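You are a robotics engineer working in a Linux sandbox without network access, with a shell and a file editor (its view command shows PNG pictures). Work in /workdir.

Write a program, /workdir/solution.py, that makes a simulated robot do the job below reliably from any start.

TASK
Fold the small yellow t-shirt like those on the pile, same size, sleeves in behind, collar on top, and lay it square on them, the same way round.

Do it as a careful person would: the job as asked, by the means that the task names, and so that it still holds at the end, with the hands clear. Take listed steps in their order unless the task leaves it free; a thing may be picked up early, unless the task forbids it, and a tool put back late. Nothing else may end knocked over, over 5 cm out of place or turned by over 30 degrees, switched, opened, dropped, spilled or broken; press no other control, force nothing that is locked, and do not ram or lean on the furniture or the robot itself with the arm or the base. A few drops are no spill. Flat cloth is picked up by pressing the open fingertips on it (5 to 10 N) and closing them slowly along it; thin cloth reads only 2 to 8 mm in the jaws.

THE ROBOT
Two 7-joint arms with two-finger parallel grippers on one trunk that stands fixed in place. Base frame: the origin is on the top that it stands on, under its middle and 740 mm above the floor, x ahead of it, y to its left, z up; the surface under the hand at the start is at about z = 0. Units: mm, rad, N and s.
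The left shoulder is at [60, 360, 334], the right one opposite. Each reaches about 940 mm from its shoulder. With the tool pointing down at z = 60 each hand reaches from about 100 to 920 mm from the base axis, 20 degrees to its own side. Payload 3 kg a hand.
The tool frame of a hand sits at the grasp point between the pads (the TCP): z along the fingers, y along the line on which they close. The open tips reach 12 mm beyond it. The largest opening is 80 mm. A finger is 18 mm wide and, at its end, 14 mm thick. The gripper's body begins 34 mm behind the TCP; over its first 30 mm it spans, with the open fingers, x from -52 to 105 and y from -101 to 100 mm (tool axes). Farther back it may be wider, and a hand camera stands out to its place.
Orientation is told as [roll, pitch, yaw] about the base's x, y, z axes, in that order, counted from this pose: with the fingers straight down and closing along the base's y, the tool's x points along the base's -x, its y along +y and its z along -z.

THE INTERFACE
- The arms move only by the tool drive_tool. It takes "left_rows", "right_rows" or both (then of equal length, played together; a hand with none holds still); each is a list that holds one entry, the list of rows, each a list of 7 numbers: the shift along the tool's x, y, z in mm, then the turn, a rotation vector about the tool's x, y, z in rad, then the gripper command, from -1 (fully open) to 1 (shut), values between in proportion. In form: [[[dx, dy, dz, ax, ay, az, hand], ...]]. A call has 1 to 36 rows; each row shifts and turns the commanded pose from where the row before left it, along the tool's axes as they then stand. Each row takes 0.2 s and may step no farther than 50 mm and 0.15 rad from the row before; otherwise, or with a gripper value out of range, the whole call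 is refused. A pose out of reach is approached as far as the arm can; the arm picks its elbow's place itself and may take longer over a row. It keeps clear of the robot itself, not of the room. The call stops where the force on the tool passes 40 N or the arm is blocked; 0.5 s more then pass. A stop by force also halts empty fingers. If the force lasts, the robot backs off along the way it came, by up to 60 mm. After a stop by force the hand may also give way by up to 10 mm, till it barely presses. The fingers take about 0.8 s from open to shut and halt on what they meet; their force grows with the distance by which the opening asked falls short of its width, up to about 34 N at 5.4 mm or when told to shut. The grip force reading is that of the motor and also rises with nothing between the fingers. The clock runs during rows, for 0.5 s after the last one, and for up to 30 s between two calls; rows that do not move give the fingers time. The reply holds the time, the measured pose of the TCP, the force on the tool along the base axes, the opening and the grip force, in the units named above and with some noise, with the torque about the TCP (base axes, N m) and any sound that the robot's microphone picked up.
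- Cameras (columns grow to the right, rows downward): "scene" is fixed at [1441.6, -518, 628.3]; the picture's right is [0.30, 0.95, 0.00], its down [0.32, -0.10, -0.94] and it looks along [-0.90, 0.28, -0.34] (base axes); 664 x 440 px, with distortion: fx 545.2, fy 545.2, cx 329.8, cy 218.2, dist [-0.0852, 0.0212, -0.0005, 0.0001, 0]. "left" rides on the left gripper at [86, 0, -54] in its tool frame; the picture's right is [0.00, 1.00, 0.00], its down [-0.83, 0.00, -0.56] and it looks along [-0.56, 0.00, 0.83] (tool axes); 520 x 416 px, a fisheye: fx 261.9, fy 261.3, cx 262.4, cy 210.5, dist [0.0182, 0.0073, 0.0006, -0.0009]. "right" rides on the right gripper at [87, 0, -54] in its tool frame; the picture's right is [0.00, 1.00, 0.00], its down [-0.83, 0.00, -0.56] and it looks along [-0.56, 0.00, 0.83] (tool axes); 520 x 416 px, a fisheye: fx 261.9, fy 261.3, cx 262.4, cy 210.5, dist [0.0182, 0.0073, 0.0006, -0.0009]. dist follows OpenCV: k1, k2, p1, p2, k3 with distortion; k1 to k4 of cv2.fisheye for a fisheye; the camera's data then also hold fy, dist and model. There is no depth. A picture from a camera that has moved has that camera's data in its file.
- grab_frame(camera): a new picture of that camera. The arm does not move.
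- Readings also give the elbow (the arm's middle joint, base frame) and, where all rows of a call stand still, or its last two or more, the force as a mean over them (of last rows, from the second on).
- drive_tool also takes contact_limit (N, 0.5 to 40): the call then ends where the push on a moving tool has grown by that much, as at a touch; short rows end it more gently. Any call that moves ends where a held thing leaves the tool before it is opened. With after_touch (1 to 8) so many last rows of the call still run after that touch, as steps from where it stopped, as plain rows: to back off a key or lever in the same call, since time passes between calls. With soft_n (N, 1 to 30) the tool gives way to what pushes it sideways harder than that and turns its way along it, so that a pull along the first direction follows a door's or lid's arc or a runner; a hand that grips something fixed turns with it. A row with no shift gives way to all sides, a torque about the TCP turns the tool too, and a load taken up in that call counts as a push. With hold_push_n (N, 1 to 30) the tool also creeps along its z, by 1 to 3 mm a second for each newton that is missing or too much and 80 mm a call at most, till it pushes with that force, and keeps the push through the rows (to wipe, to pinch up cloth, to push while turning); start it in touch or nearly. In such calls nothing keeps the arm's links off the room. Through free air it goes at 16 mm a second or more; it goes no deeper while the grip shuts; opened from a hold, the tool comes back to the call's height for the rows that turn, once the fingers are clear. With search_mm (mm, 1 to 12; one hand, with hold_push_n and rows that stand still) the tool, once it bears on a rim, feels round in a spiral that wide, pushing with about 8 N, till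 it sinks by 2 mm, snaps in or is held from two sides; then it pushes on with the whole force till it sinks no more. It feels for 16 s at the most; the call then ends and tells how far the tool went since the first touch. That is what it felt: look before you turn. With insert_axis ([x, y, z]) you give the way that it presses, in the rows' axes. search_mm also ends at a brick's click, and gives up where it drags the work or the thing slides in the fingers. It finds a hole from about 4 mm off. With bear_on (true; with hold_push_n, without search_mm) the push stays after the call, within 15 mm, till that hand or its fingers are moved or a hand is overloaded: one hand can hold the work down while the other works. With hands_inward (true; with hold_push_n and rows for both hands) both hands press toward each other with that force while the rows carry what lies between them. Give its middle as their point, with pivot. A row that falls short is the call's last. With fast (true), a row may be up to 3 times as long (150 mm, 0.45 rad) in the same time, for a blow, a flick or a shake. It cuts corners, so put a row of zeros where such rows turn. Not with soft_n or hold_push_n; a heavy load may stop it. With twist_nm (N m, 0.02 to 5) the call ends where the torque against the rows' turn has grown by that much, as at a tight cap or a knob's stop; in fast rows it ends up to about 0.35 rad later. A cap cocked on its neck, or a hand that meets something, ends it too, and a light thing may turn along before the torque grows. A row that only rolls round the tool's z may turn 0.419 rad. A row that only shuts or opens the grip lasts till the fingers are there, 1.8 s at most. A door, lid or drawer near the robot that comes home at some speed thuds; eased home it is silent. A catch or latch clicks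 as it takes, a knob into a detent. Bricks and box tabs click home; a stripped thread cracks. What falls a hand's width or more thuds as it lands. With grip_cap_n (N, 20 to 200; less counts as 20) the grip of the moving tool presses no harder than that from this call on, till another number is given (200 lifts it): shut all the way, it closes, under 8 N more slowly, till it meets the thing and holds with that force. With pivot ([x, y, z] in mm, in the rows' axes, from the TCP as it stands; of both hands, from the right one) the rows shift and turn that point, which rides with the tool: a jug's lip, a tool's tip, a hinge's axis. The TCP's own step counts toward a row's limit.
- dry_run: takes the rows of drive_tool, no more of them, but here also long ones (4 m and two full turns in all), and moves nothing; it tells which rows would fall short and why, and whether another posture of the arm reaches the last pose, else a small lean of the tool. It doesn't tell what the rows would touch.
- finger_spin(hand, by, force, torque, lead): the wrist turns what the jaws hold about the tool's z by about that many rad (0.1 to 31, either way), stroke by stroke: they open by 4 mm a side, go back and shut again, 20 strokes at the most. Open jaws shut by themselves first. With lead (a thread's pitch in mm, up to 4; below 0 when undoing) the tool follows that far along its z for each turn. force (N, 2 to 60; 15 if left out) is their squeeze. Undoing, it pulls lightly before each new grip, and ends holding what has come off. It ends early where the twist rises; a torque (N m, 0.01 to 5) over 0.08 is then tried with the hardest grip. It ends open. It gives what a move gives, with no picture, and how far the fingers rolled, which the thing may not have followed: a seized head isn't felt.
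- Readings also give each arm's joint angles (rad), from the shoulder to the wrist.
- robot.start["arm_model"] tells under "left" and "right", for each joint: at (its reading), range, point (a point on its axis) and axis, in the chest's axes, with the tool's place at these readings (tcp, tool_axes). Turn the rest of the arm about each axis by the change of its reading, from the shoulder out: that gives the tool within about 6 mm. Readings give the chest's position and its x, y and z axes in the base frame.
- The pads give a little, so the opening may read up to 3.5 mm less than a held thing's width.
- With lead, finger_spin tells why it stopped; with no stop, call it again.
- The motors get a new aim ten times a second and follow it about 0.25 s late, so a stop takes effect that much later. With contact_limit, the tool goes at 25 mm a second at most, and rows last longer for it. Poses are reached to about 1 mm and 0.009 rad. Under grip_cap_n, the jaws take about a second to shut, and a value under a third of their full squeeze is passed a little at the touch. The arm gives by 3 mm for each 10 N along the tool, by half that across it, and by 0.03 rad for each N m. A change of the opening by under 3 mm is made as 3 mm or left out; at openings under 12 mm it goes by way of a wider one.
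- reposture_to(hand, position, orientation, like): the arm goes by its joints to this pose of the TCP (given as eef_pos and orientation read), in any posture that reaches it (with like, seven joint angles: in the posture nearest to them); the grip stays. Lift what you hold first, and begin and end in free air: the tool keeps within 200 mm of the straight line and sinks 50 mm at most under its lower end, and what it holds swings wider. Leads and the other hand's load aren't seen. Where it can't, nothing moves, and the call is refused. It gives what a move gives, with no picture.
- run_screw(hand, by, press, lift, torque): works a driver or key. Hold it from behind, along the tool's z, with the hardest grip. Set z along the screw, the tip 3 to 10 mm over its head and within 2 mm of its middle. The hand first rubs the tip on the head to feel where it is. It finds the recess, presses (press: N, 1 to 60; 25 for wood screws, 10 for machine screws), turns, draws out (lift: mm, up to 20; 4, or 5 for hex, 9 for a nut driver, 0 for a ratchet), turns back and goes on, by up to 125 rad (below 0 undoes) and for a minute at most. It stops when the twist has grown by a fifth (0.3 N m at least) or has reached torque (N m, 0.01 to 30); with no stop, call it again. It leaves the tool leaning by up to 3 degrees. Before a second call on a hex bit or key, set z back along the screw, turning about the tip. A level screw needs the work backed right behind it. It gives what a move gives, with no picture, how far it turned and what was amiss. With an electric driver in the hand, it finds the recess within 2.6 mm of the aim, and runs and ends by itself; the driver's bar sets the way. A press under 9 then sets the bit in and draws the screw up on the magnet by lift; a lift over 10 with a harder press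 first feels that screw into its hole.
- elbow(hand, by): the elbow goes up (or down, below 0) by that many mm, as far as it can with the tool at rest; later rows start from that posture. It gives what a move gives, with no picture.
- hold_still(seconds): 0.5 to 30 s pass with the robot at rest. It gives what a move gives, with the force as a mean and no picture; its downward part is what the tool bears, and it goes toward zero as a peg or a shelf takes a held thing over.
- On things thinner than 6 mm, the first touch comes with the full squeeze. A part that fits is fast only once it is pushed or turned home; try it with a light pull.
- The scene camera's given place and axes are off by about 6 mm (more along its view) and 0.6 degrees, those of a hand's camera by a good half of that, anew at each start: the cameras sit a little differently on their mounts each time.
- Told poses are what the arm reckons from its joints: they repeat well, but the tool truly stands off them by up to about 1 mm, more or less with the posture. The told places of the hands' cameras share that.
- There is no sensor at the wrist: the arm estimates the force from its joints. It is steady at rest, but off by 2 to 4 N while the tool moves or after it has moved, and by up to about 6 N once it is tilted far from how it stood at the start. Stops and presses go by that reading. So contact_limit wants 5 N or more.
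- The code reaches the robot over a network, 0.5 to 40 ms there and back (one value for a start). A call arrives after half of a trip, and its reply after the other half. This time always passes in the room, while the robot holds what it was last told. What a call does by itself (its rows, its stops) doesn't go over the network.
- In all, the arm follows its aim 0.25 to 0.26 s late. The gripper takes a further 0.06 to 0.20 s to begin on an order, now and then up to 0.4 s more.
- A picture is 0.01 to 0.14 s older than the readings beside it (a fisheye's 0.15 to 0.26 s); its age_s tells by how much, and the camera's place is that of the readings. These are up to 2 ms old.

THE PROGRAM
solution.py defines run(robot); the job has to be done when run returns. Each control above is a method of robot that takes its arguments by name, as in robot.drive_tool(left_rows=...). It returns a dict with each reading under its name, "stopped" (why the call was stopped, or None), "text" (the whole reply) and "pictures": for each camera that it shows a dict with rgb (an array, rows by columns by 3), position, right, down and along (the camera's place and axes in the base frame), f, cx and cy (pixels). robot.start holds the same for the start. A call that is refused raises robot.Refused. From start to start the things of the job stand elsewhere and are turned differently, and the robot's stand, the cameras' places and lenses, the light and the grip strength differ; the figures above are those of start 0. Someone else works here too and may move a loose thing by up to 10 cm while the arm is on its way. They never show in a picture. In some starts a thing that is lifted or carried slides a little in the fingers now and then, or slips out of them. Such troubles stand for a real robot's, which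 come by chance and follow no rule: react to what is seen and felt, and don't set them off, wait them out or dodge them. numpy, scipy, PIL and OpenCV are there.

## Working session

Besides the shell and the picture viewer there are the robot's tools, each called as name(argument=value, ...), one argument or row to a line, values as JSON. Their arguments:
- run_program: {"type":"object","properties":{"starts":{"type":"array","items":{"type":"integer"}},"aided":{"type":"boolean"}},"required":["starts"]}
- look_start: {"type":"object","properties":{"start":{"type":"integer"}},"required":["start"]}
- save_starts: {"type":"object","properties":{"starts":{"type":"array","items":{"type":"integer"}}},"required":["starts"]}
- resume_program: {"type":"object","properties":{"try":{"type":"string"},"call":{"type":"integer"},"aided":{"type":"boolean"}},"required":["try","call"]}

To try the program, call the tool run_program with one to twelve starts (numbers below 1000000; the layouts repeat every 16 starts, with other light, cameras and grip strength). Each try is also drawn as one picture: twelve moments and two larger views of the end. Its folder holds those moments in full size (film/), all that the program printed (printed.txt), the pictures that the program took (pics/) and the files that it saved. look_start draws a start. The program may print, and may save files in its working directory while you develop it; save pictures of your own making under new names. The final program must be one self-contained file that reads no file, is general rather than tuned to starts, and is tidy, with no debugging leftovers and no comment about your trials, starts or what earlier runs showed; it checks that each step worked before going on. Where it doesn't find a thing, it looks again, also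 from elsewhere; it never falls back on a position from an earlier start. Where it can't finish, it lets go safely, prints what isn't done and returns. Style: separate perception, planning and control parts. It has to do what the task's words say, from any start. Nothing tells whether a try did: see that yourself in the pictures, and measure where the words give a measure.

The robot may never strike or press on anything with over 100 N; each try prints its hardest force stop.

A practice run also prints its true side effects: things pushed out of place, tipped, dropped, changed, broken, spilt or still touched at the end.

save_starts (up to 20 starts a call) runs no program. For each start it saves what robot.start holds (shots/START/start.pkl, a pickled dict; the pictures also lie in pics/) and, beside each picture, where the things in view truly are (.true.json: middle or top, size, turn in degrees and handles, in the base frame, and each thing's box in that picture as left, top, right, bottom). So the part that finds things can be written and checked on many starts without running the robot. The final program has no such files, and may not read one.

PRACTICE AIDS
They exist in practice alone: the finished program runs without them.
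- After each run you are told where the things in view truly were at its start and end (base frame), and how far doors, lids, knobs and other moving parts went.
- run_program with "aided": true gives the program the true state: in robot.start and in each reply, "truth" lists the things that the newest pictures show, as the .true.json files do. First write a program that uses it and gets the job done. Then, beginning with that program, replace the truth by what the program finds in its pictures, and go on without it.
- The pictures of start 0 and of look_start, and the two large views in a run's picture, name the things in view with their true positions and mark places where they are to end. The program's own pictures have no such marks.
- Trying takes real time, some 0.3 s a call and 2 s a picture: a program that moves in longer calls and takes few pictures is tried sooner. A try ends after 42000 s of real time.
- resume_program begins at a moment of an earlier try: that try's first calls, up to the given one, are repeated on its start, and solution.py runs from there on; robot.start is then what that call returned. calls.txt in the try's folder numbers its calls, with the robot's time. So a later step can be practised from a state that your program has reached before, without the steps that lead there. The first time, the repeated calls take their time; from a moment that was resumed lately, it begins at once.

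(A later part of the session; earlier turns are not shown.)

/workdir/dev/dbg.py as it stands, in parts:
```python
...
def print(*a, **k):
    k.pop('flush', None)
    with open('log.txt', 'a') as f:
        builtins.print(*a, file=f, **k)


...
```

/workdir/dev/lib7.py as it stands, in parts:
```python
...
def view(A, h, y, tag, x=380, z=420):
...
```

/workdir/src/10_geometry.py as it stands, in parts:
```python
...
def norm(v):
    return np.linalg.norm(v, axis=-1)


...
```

View /workdir/tmp/a.png

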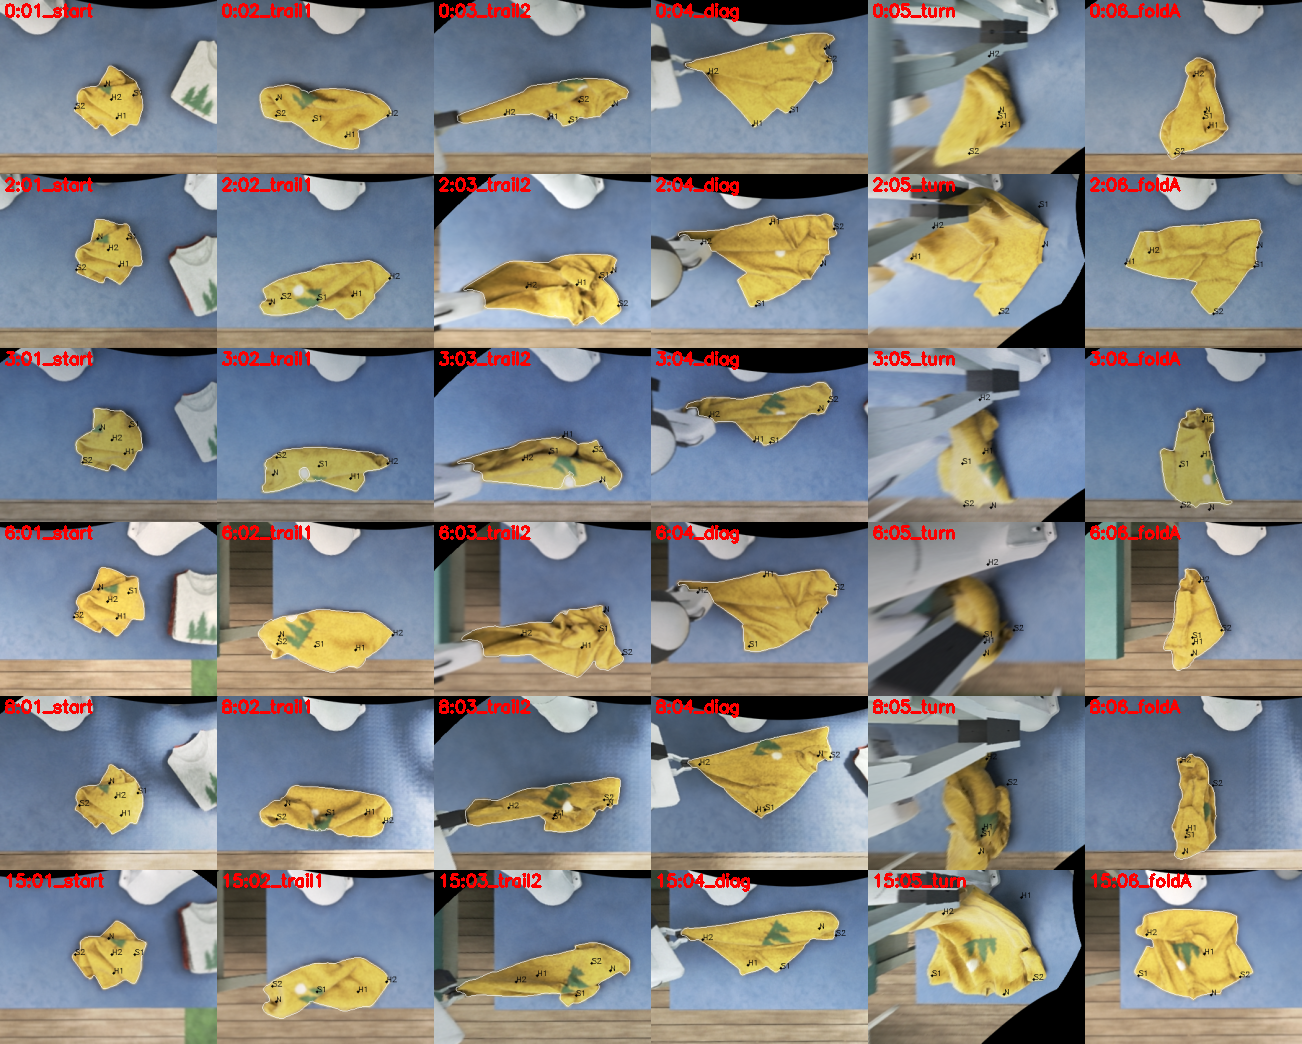

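```bash
mkdir -p /workdir/sim && cd /workdir/sim && cat > jit.py <<'EOF'
"""A tiny compiler: a subset of Python -> x86-64 (AVX-512VL, 128 bit). Floats are 3-lane vectors, scalars are broadcast."""
import ast, ctypes, inspect, mmap, struct, textwrap
import numpy as np

SIZE = 160 << 20
_raw = np.zeros(SIZE + 64, np.uint8)
_off = (-_raw.ctypes.data) % 64
ARENA = _raw[_off:_off + SIZE]
BASE = ARENA.ctypes.data
_top = [64]
ARR, CONST, MACRO = {}, {}, {}
_keep = []


def _alloc(n):
    o = _top[0]; _top[0] += (n + 63) // 64 * 64
    assert _top[0] < SIZE
    return o


def array(name, kind, n):
    size = 16 if kind == 'v' else 4
    o = _alloc(n * size + 16); ARR[name] = (kind, o)
    a = ARENA[o:o + n * size].view(np.int32 if kind == 'i' else np.float32)
    return a.reshape(n, 4) if kind == 'v' else a


def const(*v):
    v = tuple(float(x) for x in (v * 4 if len(v) == 1 else v + (0,)))
    if v not in CONST:
        o = _alloc(16); ARENA[o:o + 16].view(np.float32)[:] = v; CONST[v] = o
    return CONST[v]


_ABS = _alloc(16); ARENA[_ABS:_ABS + 16].view(np.uint32)[:] = 0x7fffffff
_CSR = _alloc(16); ARENA[_CSR + 4:_CSR + 8].view(np.uint32)[:] = 0x9fc0
ITMP, ILOC = [0, 1, 2, 6, 7], [8, 9, 10, 11, 12, 13, 14, 15, 5]


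def tree(f):
    return ast.parse(textwrap.dedent(inspect.getsource(f))).body[0]


def macro(f):
    MACRO[f.__name__] = tree(f).body
    return f


class C:
    def __init__(s, f):
        s.g = f.__globals__; s.b = bytearray(); s.lab = {}; s.fix = []; s.n = 0; s.loops = []
        s.type = {}; s.use = {}
        body = tree(f).body
        s.scan(body, 1)
        s.loc = {}
        fr, ir = list(range(8, 32)), list(ILOC)
        for v in sorted(s.type, key=lambda v: -s.use.get(v, 0)):
            pool = fr if s.type[v] == 'f' else ir
            s.loc[v] = pool.pop(0) if pool else ('m', _alloc(16), None, 0)
        s.b += b'\x53\x55\x41\x54\x41\x55\x41\x56\x41\x57\x48\xbb' + struct.pack('<Q', BASE)
        s.b += b'\x0f\xae\x9b' + struct.pack('<i', _CSR) + b'\x0f\xae\x93' + struct.pack('<i', _CSR + 4)
        s.block(body)
        s.b += b'\x0f\xae\x93' + struct.pack('<i', _CSR) + b'\x41\x5f\x41\x5e\x41\x5d\x41\x5c\x5d\x5b\xc3'
        for at, l in s.fix:
            s.b[at:at + 4] = struct.pack('<i', s.lab[l] - at - 4)

    def scan(s, body, w):
        for n in body:
            if isinstance(n, ast.Expr) and isinstance(n.value, ast.Call):
                s.scan(MACRO[n.value.func.id], w); continue
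            parts = []
            if isinstance(n, ast.Assign):
                t = n.targets[0]; parts = [t, n.value]
                if isinstance(t, ast.Name):
                    k = s.kind(n.value)
                    assert s.type.setdefault(t.id, k) == k, ('type', t.id, n.lineno)
            elif isinstance(n, ast.AugAssign): parts = [n.target, n.value]
            elif isinstance(n, (ast.If, ast.While)): parts = [n.test]
            elif isinstance(n, ast.For):
                s.type[n.target.id] = 'i'; parts = [n.iter]; s.use[n.target.id] = s.use.get(n.target.id, 0) + 8 * w
            for p in parts:
                for m in ast.walk(p):
                    if isinstance(m, ast.Name): s.use[m.id] = s.use.get(m.id, 0) + w
            if isinstance(n, (ast.For, ast.While)): s.scan(n.body, w * 4)
            if isinstance(n, ast.If): s.scan(n.body, w * .6); s.scan(n.orelse, w * .6)

    def value(s, e):
        if isinstance(e, ast.Constant): return e.value
        if isinstance(e, ast.Name) and e.id not in s.type:
            assert isinstance(s.g[e.id], (int, float)), e.id
            return s.g[e.id]
        if isinstance(e, ast.UnaryOp) and s.value(e.operand) is not None: return -s.value(e.operand)
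        if isinstance(e, ast.BinOp):
            a, b = s.value(e.left), s.value(e.right)
            if a is not None and b is not None:
                return {ast.Add: a + b, ast.Sub: a - b, ast.Mult: a * b, ast.Div: a / b if b else 0}[type(e.op)]

    def kind(s, e):
        v = s.value(e)
        if v is not None: return 'i' if isinstance(v, int) else 'f'
        if isinstance(e, ast.Name): return s.type[e.id]
        if isinstance(e, ast.Subscript): return 'i' if ARR[e.value.id][0] == 'i' else 'f'
        if isinstance(e, ast.BinOp): return 'f' if 'f' in (s.kind(e.left), s.kind(e.right)) else 'i'
        if isinstance(e, ast.UnaryOp): return s.kind(e.operand)
        if isinstance(e, ast.Call): return 'i' if e.func.id == 'int' else 'f'
        return 'f'

    # ---- encoding; an operand is a register number or ('m', disp, index register, log2 scale)
    def modrm(s, reg, rm):
        if isinstance(rm, int): s.b.append(0xc0 | (reg & 7) << 3 | rm & 7)
        elif rm[2] is None: s.b += bytes([0x83 | (reg & 7) << 3]) + struct.pack('<i', rm[1])
        else: s.b += bytes([0x84 | (reg & 7) << 3, rm[3] << 6 | (rm[2] & 7) << 3 | 3]) + struct.pack('<i', rm[1])

    def xb(s, rm):
        return (rm >> 4 & 1, rm >> 3 & 1) if isinstance(rm, int) else ((rm[2] or 0) >> 3 & 1, 0)

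    def ev(s, op, reg, v, rm, pp=0, mm=1, w=0, imm=None):
        x, b = s.xb(rm)
        s.b += bytes([0x62, (~reg >> 3 & 1) << 7 | (1 - x) << 6 | (1 - b) << 5 | (~reg >> 4 & 1) << 4 | mm,
                      w << 7 | (~v & 15) << 3 | 4 | pp, (~v >> 4 & 1) << 3, op])
        s.modrm(reg, rm)
        if imm is not None: s.b.append(imm)

    def io(s, op, reg, rm, w=1):
        x, b = s.xb(rm)
        s.b += bytes([0x40 | w << 3 | (reg >> 3) << 2 | x << 1 | b]) + bytes(op); s.modrm(reg, rm)

    def label(s): s.n += 1; return s.n
    def put(s, l): s.lab[l] = len(s.b)
    def jump(s, l, cc=None):
        s.b += b'\xe9' if cc is None else bytes([0x0f, 0x80 | cc])
        s.fix.append((len(s.b), l)); s.b += b'\0\0\0\0'

    # ---- integers
    def iop(s, e, d):
        if isinstance(e, ast.Name) and e.id in s.type: return s.loc[e.id]
        s.ito(e, d); return ITMP[d]

    def ireg(s, e, d):
        o = s.iop(e, d)
        if not isinstance(o, int): s.io([0x8b], ITMP[d], o); o = ITMP[d]
        return o

    def addr(s, e, d):
        kind, o = ARR[e.value.id]; size = 16 if kind == 'v' else 4; i = e.slice
        if s.value(i) is not None: return ('m', o + size * s.value(i), None, 0)
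        if isinstance(i, ast.BinOp) and isinstance(i.op, ast.Add) and s.value(i.right) is not None:
            o += size * s.value(i.right); i = i.left
        r = s.ireg(i, d)
        if size == 4: return ('m', o, r, 2)
        s.io([0x6b], ITMP[d], r) if False else None
        if r != ITMP[d]: s.io([0x8b], ITMP[d], r)
        s.io([0x03], ITMP[d], ITMP[d])
        return ('m', o, ITMP[d], 3)

    def ito(s, e, d):
        r = ITMP[d]; v = s.value(e)
        if v is not None: s.io([0xc7], 0, r); s.b += struct.pack('<i', v)
        elif isinstance(e, ast.Name): s.io([0x8b], r, s.loc[e.id])
        elif isinstance(e, ast.Subscript): s.io([0x63], r, s.addr(e, d))
        elif isinstance(e, ast.UnaryOp): s.ito(e.operand, d); s.io([0xf7], 3, r)
        elif isinstance(e, ast.Call): s.ev(0x2c, r, 0, s.freg(e.args[0], 5, d + 1), pp=2, w=1)
        else:
            s.ito(e.left, d); v = s.value(e.right); t = type(e.op)
            if v is not None and t is ast.Mult: s.io([0x69], r, r); s.b += struct.pack('<i', v)
            elif v is not None: s.io([0x81], {ast.Add: 0, ast.Sub: 5, ast.BitAnd: 4}[t], r); s.b += struct.pack('<i', v)
            else: s.io({ast.Add: [3], ast.Sub: [0x2b], ast.Mult: [0x0f, 0xaf], ast.BitAnd: [0x23]}[t], r, s.iop(e.right, d + 1))

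    # ---- floats
    def fop(s, e, t, d):
        v = s.value(e)
        if v is not None: return ('m', const(v), None, 0)
        if isinstance(e, ast.Name):
            assert s.type[e.id] == 'f', e.id
            return s.loc[e.id]
        if isinstance(e, ast.Subscript) and ARR[e.value.id][0] == 'v': return s.addr(e, d)
        if isinstance(e, ast.Call) and e.func.id == 'vec': return ('m', const(*[s.value(a) for a in e.args]), None, 0)
        s.fto(e, t, t, d); return t

    def freg(s, e, t, d):
        o = s.fop(e, t, d)
        if not isinstance(o, int): s.ev(0x10, t, 0, o); o = t
        return o

    def perm(s, r, a, imm): s.ev(4, r, 0, a, pp=1, mm=3, imm=imm)

    def fto(s, e, r, t, d):
        assert t < 8
        YZX, ZXY = 0xc9, 0xd2
        if s.value(e) is not None or isinstance(e, ast.Name) or (isinstance(e, ast.Call) and e.func.id == 'vec'):
            s.ev(0x10, r, 0, s.fop(e, t, d))
        elif isinstance(e, ast.Subscript):
            k = ARR[e.value.id][0]; assert k != 'i', e.value.id
            s.ev(0x10, r, 0, s.addr(e, d)) if k == 'v' else s.ev(0x18, r, 0, s.addr(e, d), pp=1, mm=2)
        elif isinstance(e, ast.Attribute): s.perm(r, s.freg(e.value, t, d), {'x': 0, 'y': 0x55, 'z': 0xaa}[e.attr])
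        elif isinstance(e, ast.UnaryOp): s.ev(0x57, r, s.freg(e.operand, t, d), ('m', const(-0.0, -0.0, -0.0 * 1) if False else NEG, None, 0))
        elif isinstance(e, ast.BinOp):
            a = s.freg(e.left, t, d)
            s.ev({ast.Add: 0x58, ast.Sub: 0x5c, ast.Mult: 0x59, ast.Div: 0x5e}[type(e.op)], r, a, s.fop(e.right, t + (a == t), d))
        else:
            f, A = e.func.id, e.args
            if f == 'float':
                s.ev(0x2a, t, t, s.ireg(A[0], d), pp=2, w=1); s.perm(r, t, 0); return
            a = s.freg(A[0], t, d)
            if f == 'sqrt': s.ev(0x51, r, 0, a)
            elif f == 'abs': s.ev(0x54, r, a, ('m', _ABS, None, 0))
            elif f in ('min', 'max'): s.ev(0x5d if f == 'min' else 0x5f, r, a, s.fop(A[1], t + (a == t), d))
            elif f in ('dot', 'top', 'sq'):
                assert t + 2 < 8
                op = 0x5f if f == 'top' else 0x58
                if f != 'top': s.ev(0x59, t, a, a if f == 'sq' else s.fop(A[1], t + 1, d)); a = t
                s.perm(t + 1, a, YZX); s.perm(t + 2, a, ZXY); s.ev(op, t, a, t + 1); s.ev(op, r, t, t + 2)
            elif f == 'cross':
                assert t + 3 < 8
                b = s.freg(A[1], t + 1, d)
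                s.perm(t + 2, b, YZX); s.perm(t + 3, a, YZX); s.ev(0x59, t + 2, t + 2, a); s.ev(0x59, t + 3, t + 3, b)
                s.ev(0x5c, t, t + 2, t + 3); s.perm(r, t, YZX)
            else: raise NameError(f)

    def branch(s, e, l, when):
        if isinstance(e, ast.UnaryOp): return s.branch(e.operand, l, not when)
        if isinstance(e, ast.BoolOp):
            if isinstance(e.op, ast.Or) == when:
                for v in e.values: s.branch(v, l, when)
            else:
                skip = s.label()
                for v in e.values[:-1]: s.branch(v, skip, not when)
                s.branch(e.values[-1], l, when); s.put(skip)
            return
        a, b, op = e.left, e.comparators[0], type(e.ops[0]); assert len(e.ops) == 1
        if 'f' in (s.kind(a), s.kind(b)):
            r = s.freg(a, 0, 0); s.ev(0x2e, r, 0, s.freg(b, 1, 0))
            cc = {ast.Lt: 2, ast.GtE: 3, ast.Eq: 4, ast.NotEq: 5, ast.LtE: 6, ast.Gt: 7}[op]
        else:
            r = s.ireg(a, 0); s.io([0x3b], r, s.iop(b, 1))
            cc = {ast.Lt: 12, ast.GtE: 13, ast.Eq: 4, ast.NotEq: 5, ast.LtE: 14, ast.Gt: 15}[op]
        s.jump(l, cc if when else cc ^ 1)

    def assign(s, t, e):
        if isinstance(t, ast.Name):
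            o = s.loc[t.id]
            if s.type[t.id] == 'i': s.io([0x89], s.ireg(e, 0), o)
            elif isinstance(o, int): s.fto(e, o, 0, 0)
            else: s.ev(0x11, s.freg(e, 0, 0), 0, o)
        elif ARR[t.value.id][0] == 'i':
            assert s.kind(e) == 'i'
            r = s.ireg(e, 0); s.io([0x89], r, s.addr(t, 1), w=0)
        else:
            r = s.freg(e, 0, 0); s.ev(0x11, r, 0, s.addr(t, 0), pp=0 if ARR[t.value.id][0] == 'v' else 2)

    def block(s, body):
        for n in body:
            if isinstance(n, ast.Assign): s.assign(n.targets[0], n.value)
            elif isinstance(n, ast.AugAssign): s.assign(n.target, ast.BinOp(n.target, n.op, n.value))
            elif isinstance(n, ast.Expr):
                if isinstance(n.value, ast.Call): s.block(MACRO[n.value.func.id])
            elif isinstance(n, ast.If):
                no, end = s.label(), s.label()
                s.branch(n.test, no, False); s.block(n.body)
                if n.orelse: s.jump(end)
                s.put(no); s.block(n.orelse); s.put(end)
            elif isinstance(n, ast.For):
                A = n.iter.args; lo, hi = (ast.Constant(0), A[0]) if len(A) == 1 else A[:2]
                step = A[2] if len(A) > 2 else ast.Constant(1)
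                top, nxt, end = s.label(), s.label(), s.label()
                s.assign(n.target, lo); s.put(top)
                s.branch(ast.Compare(n.target, [ast.Lt() if s.value(step) > 0 else ast.Gt()], [hi]), end, False)
                s.loops.append((nxt, end)); s.block(n.body); s.loops.pop()
                s.put(nxt); s.assign(n.target, ast.BinOp(n.target, ast.Add(), step)); s.jump(top); s.put(end)
            elif isinstance(n, ast.Continue): s.jump(s.loops[-1][0])
            elif isinstance(n, ast.Break): s.jump(s.loops[-1][1])
            else: raise SyntaxError(ast.dump(n))


NEG = _alloc(16); ARENA[NEG:NEG + 16].view(np.uint32)[:] = 0x80000000


def kernel(f):
    code = bytes(C(f).b)
    m = mmap.mmap(-1, len(code) + 64, prot=mmap.PROT_READ | mmap.PROT_WRITE | mmap.PROT_EXEC); m.write(code); _keep.append(m)
    return ctypes.CFUNCTYPE(None)(ctypes.addressof(ctypes.c_char.from_buffer(m)))
EOF
cat > t_jit.py <<'EOF'
from jit import *
import time
N=1000
A=array('A','v',N);B=array('B','v',N);O=array('O','v',N);F=array('F','f',N);I=array('I','i',N)
A[:]=np.random.randn(N,4);B[:]=np.random.randn(N,4);I[:]=np.random.permutation(N)
@kernel
def k():
    for i in range(N):
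        j = I[i]
        a = A[j]
        c = cross(a, B[i])
        if dot(a, B[i]) > 0.5 and not a.y < 0.0 or j == 3:
            O[i] = -c / sqrt(sq(c)) + vec(0., 0., 1.) * float(j)
        else:
            O[i] = abs(c) * 2.0 - min(a.z, top(B[i]))
        F[i] = dot(a, a - B[i] * 2.0)
        I[i] = int(a.x * 10.0) + j * 3 - i
J=I.copy();k()
a=A[J,:3];b=B[:,:3];c=np.cross(a,b)
cond=((a*b).sum(1)>.5)&~(a[:,1]<0)|(J==3)
ref=np.where(cond[:,None],-c/np.linalg.norm(c,axis=1)[:,None]+np.array([0,0,1])*J[:,None],abs(c)*2-np.minimum(a[:,2],b.max(1))[:,None])
print(abs(ref-O[:,:3]).max(),abs(F-(a*(a-2*b)).sum(1)).max(),(I==np.trunc(a[:,0]*10)+J*3-np.arange(N)).all())
EOF
python3 t_jit.py
```

```text
3.0428171157836914e-05 0.0 True
```

```bash
cd /workdir/sim && cat > cloth.py <<'EOF'
"""A stand-in cloth (position-based, small steps) for trying out strategies offline."""
import os
import numpy as np, cv2
from scipy.spatial import Delaunay
from jit import array, kernel, macro

LAYERS = int(os.environ.get('LAYERS', 2))
STEP = float(os.environ.get('STEP', 23))
HALF = [(0, 0), (155, 0), (150, 233), (182, 222), (237, 303), (150, 378), (55, 415), (30, 404), (0, 400)]
OPEN_EDGE = {0, 3, 6, 7}


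def build():
    pts, opens = [], []
    for k, (a, b) in enumerate(zip(HALF[:-1], HALF[1:])):
        a, b = np.array(a, float), np.array(b, float)
        n = max(1, int(round(np.linalg.norm(b - a) / STEP)))
        for i in range(n):
            pts.append(a + (b - a) * i / n); opens.append(k in OPEN_EDGE and (i > 0 or k == 0 or k - 1 in OPEN_EDGE))
    pts.append(np.array(HALF[-1], float)); opens.append(True)
    ring = np.array(pts + [p * [-1, 1] for p in pts[-2:0:-1]]); opens = np.array(opens + opens[-2:0:-1])
    poly = ring.astype(np.float32).reshape(-1, 1, 2)
    rng = np.random.default_rng(1); inner = []
    for r, u in enumerate(np.arange(STEP * .87, 415, STEP * .87)):
        for v in np.arange(-12, 13) * STEP + (r % 2) * STEP / 2:
            if cv2.pointPolygonTest(poly, (float(v), float(u)), True) > STEP * .55: inner.append((v, u))
    uv = np.vstack([ring, inner]); nb = len(ring)
    for it in range(6):
        tri = Delaunay(uv).simplices
        tri = tri[[cv2.pointPolygonTest(poly, tuple(map(float, c)), True) > 1.5 for c in uv[tri].mean(1)]]
        acc, cnt = np.zeros_like(uv), np.zeros(len(uv))
        for i in range(3):
            np.add.at(acc, tri[:, i], uv[tri].mean(1)); np.add.at(cnt, tri[:, i], 1)
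        if it < 5: uv[nb:] = (acc / np.maximum(cnt, 1)[:, None])[nb:]
    a, b, c = (uv[tri[:, i]] for i in range(3))
    flip = (b - a)[:, 0] * (c - a)[:, 1] - (b - a)[:, 1] * (c - a)[:, 0] < 0
    tri[flip] = tri[flip][:, ::-1]
    side = np.zeros(len(uv)); tside = np.ones(len(tri))
    if LAYERS == 2:
        free = np.r_[opens, np.ones(len(uv) - nb, bool)]
        twin = np.arange(len(uv)); twin[free] = len(uv) + np.arange(free.sum())
        side = np.r_[free * 1., -np.ones(free.sum())]
        back = twin[tri][:, ::-1]; back = back[(back >= len(uv)).any(1)]
        uv = np.vstack([uv, uv[free]]); tside = np.r_[tside, -np.ones(len(back))]; tri = np.vstack([tri, back])
    edges = {}
    for t, (a, b, c) in enumerate(tri):
        for i, j, k in ((a, b, c), (b, c, a), (c, a, b)): edges.setdefault((min(i, j), max(i, j)), []).append((k, tside[t]))
    bends, weights = [], []
    for (i, j), o in edges.items():
        for s in (1, -1):
            q = [k for k, f in o if f == s]
            if len(q) == 2:
                P = uv[[i, j, q[0], q[1]]]
                cot = lambda u, v: (u @ v) / abs(u[0] * v[1] - u[1] * v[0])
                e0, e1, e2, e3, e4 = P[1] - P[0], P[2] - P[0], P[3] - P[0], P[2] - P[1], P[3] - P[1]
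                c1, c2, c3, c4 = cot(e0, e1), cot(e0, e2), cot(-e0, e3), cot(-e0, e4)
                area = (abs(e0[0] * e1[1] - e0[1] * e1[0]) + abs(e0[0] * e2[1] - e0[1] * e2[0])) / 2
                bends.append((i, j, q[0], q[1])); weights.append(np.array([c3 + c4, c1 + c2, -c1 - c3, -c2 - c4]) / np.sqrt(area))
    return uv, side, tri, tside, np.array(list(edges)), np.array(bends), np.array(weights)


UV, SIDE, TRIS, TSIDE, EDGES, BENDS, BWEIGHT = build()
NV, NT, NE, NB = len(UV), len(TRIS), len(EDGES), len(BENDS)
NE2, NB4, MAXC = 2 * NE, 4 * NB, 120000
X, P, V, GOAL = (array(n, 'v', NV) for n in ('X', 'P', 'V', 'GOAL'))
W = array('W', 'f', NV)
E = array('E', 'i', NE2); E[:] = EDGES.ravel()
L = array('L', 'f', NE2); L[::2] = np.linalg.norm(UV[EDGES[:, 0]] - UV[EDGES[:, 1]], axis=1)
T = array('T', 'i', 3 * NT); T[:] = TRIS.ravel()
B = array('B', 'i', NB4); B[:] = BENDS.ravel()
BW = array('BW', 'f', NB4); BW[:] = BWEIGHT.ravel()
LO, HI = array('LO', 'v', NE + NT + NV), array('HI', 'v', NE + NT + NV)
ORD = array('ORD', 'i', NE + NT + NV); KLO = array('KLO', 'f', NE + NT + NV); KHI = array('KHI', 'f', NE + NT + NV)
SLO, SHI = array('SLO', 'v', NE + NT + NV), array('SHI', 'v', NE + NT + NV)
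CVT, CEE = array('CVT', 'i', 2 * MAXC), array('CEE', 'i', 2 * MAXC)
MVT, MEE = array('MVT', 'i', NV * NT), array('MEE', 'i', NE * NE)
CI, CW, CN = array('CI', 'i', 4 * MAXC), array('CW', 'f', 4 * MAXC), array('CN', 'v', 4 * MAXC)
N = array('N', 'i', 16)            # 0 vt candidates, 1 ee candidates, 2 contacts, 3 stamp, 4 substeps left to the goal, 5 boxes
Q = array('Q', 'f', 16)            # 0 thickness, 1 mu cloth, 2 mu table, 3 bend, 4 air, 5 margin
BOXES = array('BOXES', 'v', 16)    # centre, half size, x axis, y axis
DT = 0.001
N[3] = 10
NTV = NT + NV


@macro
def near_vt():
    a = X[ia]
    e1 = X[ib] - a
    e2 = X[ic] - a
    r = X[iv] - a
    n = cross(e1, e2)
    nn = 1.0 / (sq(n) + 1e-6)
    wb = dot(cross(r, e2), n) * nn
    wc = dot(cross(e1, r), n) * nn
    wa = 1.0 - wb - wc
    n = n * sqrt(nn)
    d = dot(r, n)
    inside = min(wa, min(wb, wc))


@macro
def near_ee():
    a = X[iv]
    e1 = X[ia] - a
    r = X[ib]
    e2 = X[ic] - r
    r = r - a
    n = cross(e1, e2)
    n2 = sq(n)
    nn = 1.0 / (n2 + 1e-6)
    wb = dot(cross(r, e2), n) * nn
    wc = dot(cross(r, e1), n) * nn
    n = n * sqrt(nn)
    d = -dot(r, n)
    inside = min(min(wb, 1.0 - wb), min(wc, 1.0 - wc))


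@kernel
def boxes():
    m = Q[5] * 0.5
    for k in range(NE):
        a = X[E[2 * k]]
        b = X[E[2 * k + 1]]
        LO[k] = min(a, b) - m
        HI[k] = max(a, b) + m
    for k in range(NT):
        a = X[T[3 * k]]
        b = X[T[3 * k + 1]]
        c = X[T[3 * k + 2]]
        LO[k + NE] = min(min(a, b), c) - m
        HI[k + NE] = max(max(a, b), c) + m
    for k in range(NV):
        LO[k + (NE + NT)] = X[k] - m
        HI[k + (NE + NT)] = X[k] + m


@kernel
def broad():
    m = Q[5]
    c = 0
    for p in range(NE):
        lo = SLO[p]
        hi = SHI[p]
        far = KHI[p]
        for q in range(p + 1, NE):
            if KLO[q] > far:
                break
            if top(max(lo - SHI[q], SLO[q] - hi)) > 0.0:
                continue
            k = ORD[p]
            l = ORD[q]
            if k > l:
                k = ORD[q]
                l = ORD[p]
            iv = E[2 * k]
            ia = E[2 * k + 1]
            ib = E[2 * l]
            ic = E[2 * l + 1]
            if iv == ib or iv == ic or ia == ib or ia == ic:
                continue
            near_ee()
            if abs(d) < m and inside > -0.4 and c < 2 * MAXC - 2:
                CEE[c] = k
                CEE[c + 1] = l
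                c += 2
    N[1] = c
    c = 0
    for p in range(NE, NE + NTV):
        lo = SLO[p]
        hi = SHI[p]
        far = KHI[p]
        for q in range(p + 1, NE + NTV):
            if KLO[q] > far:
                break
            if top(max(lo - SHI[q], SLO[q] - hi)) > 0.0:
                continue
            k = ORD[p]
            iv = ORD[q]
            if k > iv:
                k = ORD[q]
                iv = ORD[p]
            if k >= NT or iv < NT:
                continue
            iv -= NT
            ia = T[3 * k]
            ib = T[3 * k + 1]
            ic = T[3 * k + 2]
            if iv == ia or iv == ib or iv == ic:
                continue
            near_vt()
            if abs(d) < m and inside > -0.5 and c < 2 * MAXC - 2:
                CVT[c] = iv
                CVT[c + 1] = k
                c += 2
    N[0] = c


@macro
def remember():
    sg = 1
    if d < 0.0:
        sg = -1
    if old >= stamp - 1 and d > -give:
        sg = 1
    if old <= 1 - stamp and d < give:
        sg = -1


@kernel
def narrow():
    stamp = N[3] + 1
    N[3] = stamp
    give = Q[0] * 1.5 + 2.0
    reach = Q[0] + 3.5
    c = 0
    for p in range(0, N[0], 2):
        iv = CVT[p]
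        k = CVT[p + 1]
        ia = T[3 * k]
        ib = T[3 * k + 1]
        ic = T[3 * k + 2]
        near_vt()
        if abs(d) > reach or inside < -0.15:
            continue
        k = iv * NT + k
        old = MVT[k]
        remember()
        MVT[k] = sg * stamp
        if inside > -0.03:
            CI[c] = iv
            CI[c + 1] = ia
            CI[c + 2] = ib
            CI[c + 3] = ic
            CW[c] = 1.0
            CW[c + 1] = -wa
            CW[c + 2] = -wb
            CW[c + 3] = -wc
            CN[c] = n * float(sg)
            c += 4
    for p in range(0, N[1], 2):
        k = CEE[p]
        l = CEE[p + 1]
        iv = E[2 * k]
        ia = E[2 * k + 1]
        ib = E[2 * l]
        ic = E[2 * l + 1]
        near_ee()
        if abs(d) > reach or inside < -0.15 or n2 < 0.03 * sq(e1) * sq(e2):
            continue
        k = k * NE + l
        old = MEE[k]
        remember()
        MEE[k] = sg * stamp
        if inside > 0.0 and c < 4 * MAXC - 4:
            CI[c] = iv
            CI[c + 1] = ia
            CI[c + 2] = ib
            CI[c + 3] = ic
            CW[c] = 1.0 - wb
            CW[c + 1] = wb
            CW[c + 2] = wc - 1.0
            CW[c + 3] = -wc
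            CN[c] = n * float(sg)
            c += 4
    N[2] = c


@macro
def stretch():
    i = E[k]
    j = E[k + 1]
    d = X[j] - X[i]
    wi = W[i]
    wj = W[j]
    d = d * ((1.0 - L[k] / sqrt(sq(d) + 1e-6)) / (wi + wj + 1e-6))
    X[i] += d * wi
    X[j] -= d * wj


@kernel
def steps():
    h = Q[0]
    for s in range(4):
        left = float(N[4])
        N[4] = N[4] - 1
        for i in range(NV):
            P[i] = X[i]
            if W[i] > 0.0:
                X[i] += (V[i] * (1.0 - Q[4] * DT) - vec(0., 0., 9810.) * DT) * DT
            else:
                X[i] += (GOAL[i] - X[i]) / left
        for k in range(0, NB4, 4):
            i = B[k]
            j = B[k + 1]
            l = B[k + 2]
            m = B[k + 3]
            a = BW[k]
            b = BW[k + 1]
            c = BW[k + 2]
            e = BW[k + 3]
            d = (X[i] * a + X[j] * b + X[l] * c + X[m] * e) * Q[3] + ((X[i] - P[i]) * a + (X[j] - P[j]) * b + (X[l] - P[l]) * c + (X[m] - P[m]) * e) * Q[6]
            X[i] -= d * (a * W[i])
            X[j] -= d * (b * W[j])
            X[l] -= d * (c * W[l])
            X[m] -= d * (e * W[m])
        for k in range(0, NE2, 2):
            stretch()
        for k in range(NE2 - 2, -1, -2):
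            stretch()
        for k in range(0, N[2], 4):
            i = CI[k]
            j = CI[k + 1]
            l = CI[k + 2]
            m = CI[k + 3]
            a = CW[k]
            b = CW[k + 1]
            c = CW[k + 2]
            e = CW[k + 3]
            n = CN[k]
            r = X[i] * a + X[j] * b + X[l] * c + X[m] * e
            pen = h - dot(r, n)
            if pen > 0.0:
                pen = min(pen, 0.25)
                r -= P[i] * a + P[j] * b + P[l] * c + P[m] * e
                r -= n * dot(r, n)
                d = (n * pen - r * min(1.0, Q[1] * pen / sqrt(sq(r) + 1e-12))) / (a * a * W[i] + b * b * W[j] + c * c * W[l] + e * e * W[m] + 0.05)
                X[i] += d * (a * W[i])
                X[j] += d * (b * W[j])
                X[l] += d * (c * W[l])
                X[m] += d * (e * W[m])
        for i in range(NV):
            x = X[i]
            if W[i] > 0.0:
                for k in range(0, N[5], 4):
                    r = x - BOXES[k]
                    half = BOXES[k + 1]
                    pen = half.z + h * 0.5 - r.z
                    if pen > 0.0:
                        a = dot(r, BOXES[k + 2])
                        b = dot(r, BOXES[k + 3])
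                        c = half.x + h - abs(a)
                        e = half.y + h - abs(b)
                        if c > 0.0 and e > 0.0:
                            n = vec(0., 0., 1.)
                            if c < pen:
                                pen = c
                                n = BOXES[k + 2] * (a / abs(a))
                            if e < pen:
                                pen = e
                                n = BOXES[k + 3] * (b / abs(b))
                            r = x - P[i]
                            r -= n * dot(r, n)
                            x += n * pen - r * min(1.0, Q[2] * pen / sqrt(sq(r) + 1e-12))
                X[i] = x
            V[i] = (x - P[i]) / DT


def material(bend_len=22., mu=0.5, table=0.7, air=2.0, thick=None):
    Q[0] = thick or (2.0 if LAYERS == 2 else 4.0); Q[1] = mu; Q[2] = table; Q[4] = air; Q[5] = Q[0] + 7
    area = cv2.contourArea(np.array(HALF, np.float32)) * 2 * LAYERS / NV
    Q[3] = bend_len ** 3 * 9810 / area * DT * DT
    Q[6] = 0.6


def set_boxes(boxes):
    for k, (centre, half, yaw) in enumerate(boxes):
        BOXES[4 * k:4 * k + 4, :3] = [centre, half, (np.cos(yaw), np.sin(yaw), 0), (-np.sin(yaw), np.cos(yaw), 0)]
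    N[5] = 4 * len(boxes)


def advance(blocks):
    """blocks of 20 ms; pinned points arrive at GOAL at the end"""
    N[4] = 20 * blocks
    for b in range(blocks):
        boxes()
        ax = int(np.argmax(np.ptp(X[:, :3], axis=0)))
        order = np.r_[np.argsort(LO[:NE, ax]), NE + np.argsort(LO[NE:, ax])]
        SLO[:], SHI[:] = LO[order], HI[order]; KLO[:], KHI[:] = SLO[:, ax], SHI[:, ax]
        order[NE:] -= NE; ORD[:] = order
        broad()
        for k in range(5):
            narrow(); steps()


def place(points):
    X[:] = 0; X[:, :3] = points; V[:] = 0; W[:] = 1; N[3] += 5


def flat(centre, yaw, up=1):
    """yaw: heading of the collar"""
    u = np.array([np.cos(yaw), np.sin(yaw)]); v = np.array([u[1], -u[0]]) * up
    place(np.column_stack([centre + (UV[:, 1:] - 207) * u + UV[:, :1] * v, Q[0] * (0.5 if LAYERS == 1 else 1) + SIDE * up * Q[0] / 2 + 0.2]))


def vertex(v, u):
    return int(np.argmin(np.linalg.norm(UV - [v, u], axis=1) - 0.01 * SIDE))


KEYS = [vertex(-155, 0), vertex(155, 0), vertex(237, 303), vertex(-237, 303), vertex(0, 400)]
material(); set_boxes([((0, 0, -500), (3000, 3000, 500), 0)])

# ---- drawing
MAXPX = 850 * 440
SCR = array('SCR', 'v', NV); ZB = array('ZB', 'f', MAXPX); TID = array('TID', 'i', MAXPX); BARY = array('BARY', 'v', MAXPX); DIM = array('DIM', 'i', 2)


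@kernel
def raster():
    for t in range(NT):
        a = SCR[T[3 * t]]
        b = SCR[T[3 * t + 1]]
        c = SCR[T[3 * t + 2]]
        lo = min(min(a, b), c)
        hi = max(max(a, b), c)
        if lo.z < 0.0:
            continue
        e1 = b - a
        e2 = c - a
        det = e1.x * e2.y - e1.y * e2.x
        if abs(det) < 1e-4:
            continue
        x0 = int(max(lo.x, 0.0))
        x1 = int(min(hi.x + 1.0, float(DIM[1])))
        y1 = int(min(hi.y + 1.0, float(DIM[0])))
        for y in range(int(max(lo.y, 0.0)), y1):
            ry = float(y) - a.y
            for x in range(x0, x1):
                rx = float(x) - a.x
                wb = (rx * e2.y - ry * e2.x) / det
                wc = (e1.x * ry - e1.y * rx) / det
                if wb >= -0.001 and wc >= -0.001 and wb + wc <= 1.001:
                    z = a.z + wb * e1.z + wc * e2.z
                    p = y * DIM[1] + x
                    if z < ZB[p]:
                        ZB[p] = z
                        TID[p] = t
                        BARY[p] = vec(1., 0., 0.) * (1.0 - wb - wc) + vec(0., 1., 0.) * wb + vec(0., 0., 1.) * wc


TEX = np.zeros((2, 430, 480, 3), np.float32); TEX[:] = (200, 160, 45)
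for cx, top_u in ((-24, 278), (0, 292), (24, 270)):
    cv2.fillConvexPoly(TEX[0], np.array([[240 + cx - 19, 218], [240 + cx + 19, 218], [240 + cx, top_u]]), (70, 115, 65))
cv2.circle(TEX[0], (240 + 30, 305), 15, (225, 220, 205), -1)


def draw(screen, eye, shape):
    """screen: (column, row, depth) of each vertex. Gives mask, colours and depths of the cloth's pixels."""
    n = shape[0] * shape[1]; SCR[:, :3] = screen; DIM[:] = shape; ZB[:n] = 1e9; raster()
    m = ZB[:n] < 1e9; t = TID[:n][m]; w = BARY[:n, :3][m]
    x = X[:, :3].astype(float); fn = np.cross(x[TRIS[:, 1]] - x[TRIS[:, 0]], x[TRIS[:, 2]] - x[TRIS[:, 0]]); fn /= np.linalg.norm(fn, axis=1)[:, None] + 1e-9
    outer = ((eye - x[TRIS[:, 0]]) * fn).sum(1) > 0
    vn = np.zeros((NV, 3))
    for i in range(3): np.add.at(vn, TRIS[:, i], fn * TSIDE[:, None])
    vn /= np.linalg.norm(vn, axis=1)[:, None] + 1e-9
    pn = (vn[TRIS[t]] * w[:, :, None]).sum(1) * (TSIDE * np.where(outer, 1, -1))[t][:, None]
    uv = (UV[TRIS[t]] * w[:, :, None]).sum(1)
    col = TEX[np.where(outer[t] & (TSIDE[t] > 0), 0, 1), np.clip(uv[:, 1], 0, 429).astype(int), np.clip(uv[:, 0] + 240, 0, 479).astype(int)]
    depth = np.where(m, ZB[:n], 0).reshape(shape).astype(np.float32); mm = m.reshape(shape).astype(np.float32)
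    soft = cv2.GaussianBlur(depth, (0, 0), 2.5) / (cv2.GaussianBlur(mm, (0, 0), 2.5) + 1e-6)
    dark = np.clip(1 - 0.09 * np.maximum(depth - soft, 0), 0.55, 1).ravel()[m]
    return m.reshape(shape), col * ((0.6 + 0.42 * np.clip(pn @ [0.3, 0.3, 0.9], 0, 1)) * dark)[:, None], ZB[:n][m].copy()


def top_view(centre=None, size=700, res=2.0, keys=True, view=0):
    x = X[:, :3].astype(float)
    if view: x = x[:, [2, 1, 0]] * [-1, 1, 1]
    c = (x.min(0) + x.max(0))[:2] / 2 if centre is None else np.array(centre); n = int(size / res)
    scr = np.column_stack([(x[:, 1] - c[1]) / res + n / 2, (x[:, 0] - c[0]) / res + n / 2, 2000 - x[:, 2]])
    m, col, _ = draw(scr, np.array([1e5, 0, 0] if view else [0, 0, 1e5]), (n, n))
    im = np.zeros((n, n, 3), np.uint8); im[:] = (100, 125, 170); im[m] = col
    if keys:
        for k, name in zip(KEYS, ('H1', 'H2', 'S1', 'S2', 'N')):
            p = tuple(int(v) for v in scr[k, :2]); cv2.circle(im, p, 2, (0, 0, 0), -1); cv2.putText(im, name, p, 0, 0.4, (0, 0, 0), 1)
    return im


def sheet(ims, cols, labels=None, scale=1.0, out='/workdir/tmp/a.png'):
    ims = [cv2.resize(i, None, fx=scale, fy=scale, interpolation=cv2.INTER_AREA) for i in ims]
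    h, w = max(i.shape[0] for i in ims), max(i.shape[1] for i in ims); S = np.zeros((-(-len(ims) // cols) * h, cols * w, 3), np.uint8)
    for n, i in enumerate(ims):
        r, c = divmod(n, cols); S[r * h:r * h + i.shape[0], c * w:c * w + i.shape[1]] = i
        if labels: cv2.putText(S, str(labels[n]), (c * w + 3, r * h + 13), 0, 0.42, (255, 255, 255), 1)
    cv2.imwrite(out, S[:, :, ::-1])
EOF
cat > t1.py <<'EOF'
from cloth import *
import time
print(NV,NT,NE,NB)
flat([0,0],0); t=time.time(); advance(10); print(time.time()-t, N[:3], X[:,2].min(), X[:,2].max(), abs(V[:,:3]).max())
ims=[top_view()]
k=KEYS[1]; idx=np.flatnonzero(np.linalg.norm(UV-UV[k],axis=1)<30); W[idx]=0; GOAL[:]=X
t=time.time()
GOAL[idx,:3]+=[100,0,600]; advance(125); ims.append(top_view(view=1)); advance(25); print(time.time()-t,N[:3], X[KEYS,:3].round(), abs(V[:,:3]).max())
ims.append(top_view(view=1))
GOAL[idx,:3]+=[0,-460,-430]; advance(125);advance(25); ims.append(top_view()); print(time.time()-t,N[:3])
W[:]=1; advance(50); ims.append(top_view()); print(time.time()-t,N[:3], abs(V[:,:3]).max(), X[:,2].max())
sheet(ims,5,scale=0.75)
EOF
python3 t1.py
```

```text
612 1176 1790 1698
0.09626054763793945 [ 6520 15072 20212] 0.99998516 2.9898667 0.48768517
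0.6966328620910645 [3656 8166 4596] [[-138. -204.  355.]
 [-107. -155.  601.]
 [-149. -130.  324.]
 [-127.  -33.  146.]
 [  25. -194.  218.]] 170.20415
1.4132637977600098 [ 4982 11546  5672]
1.66286301612854 [3954 8972 4500] 41.00227 99.739365
```

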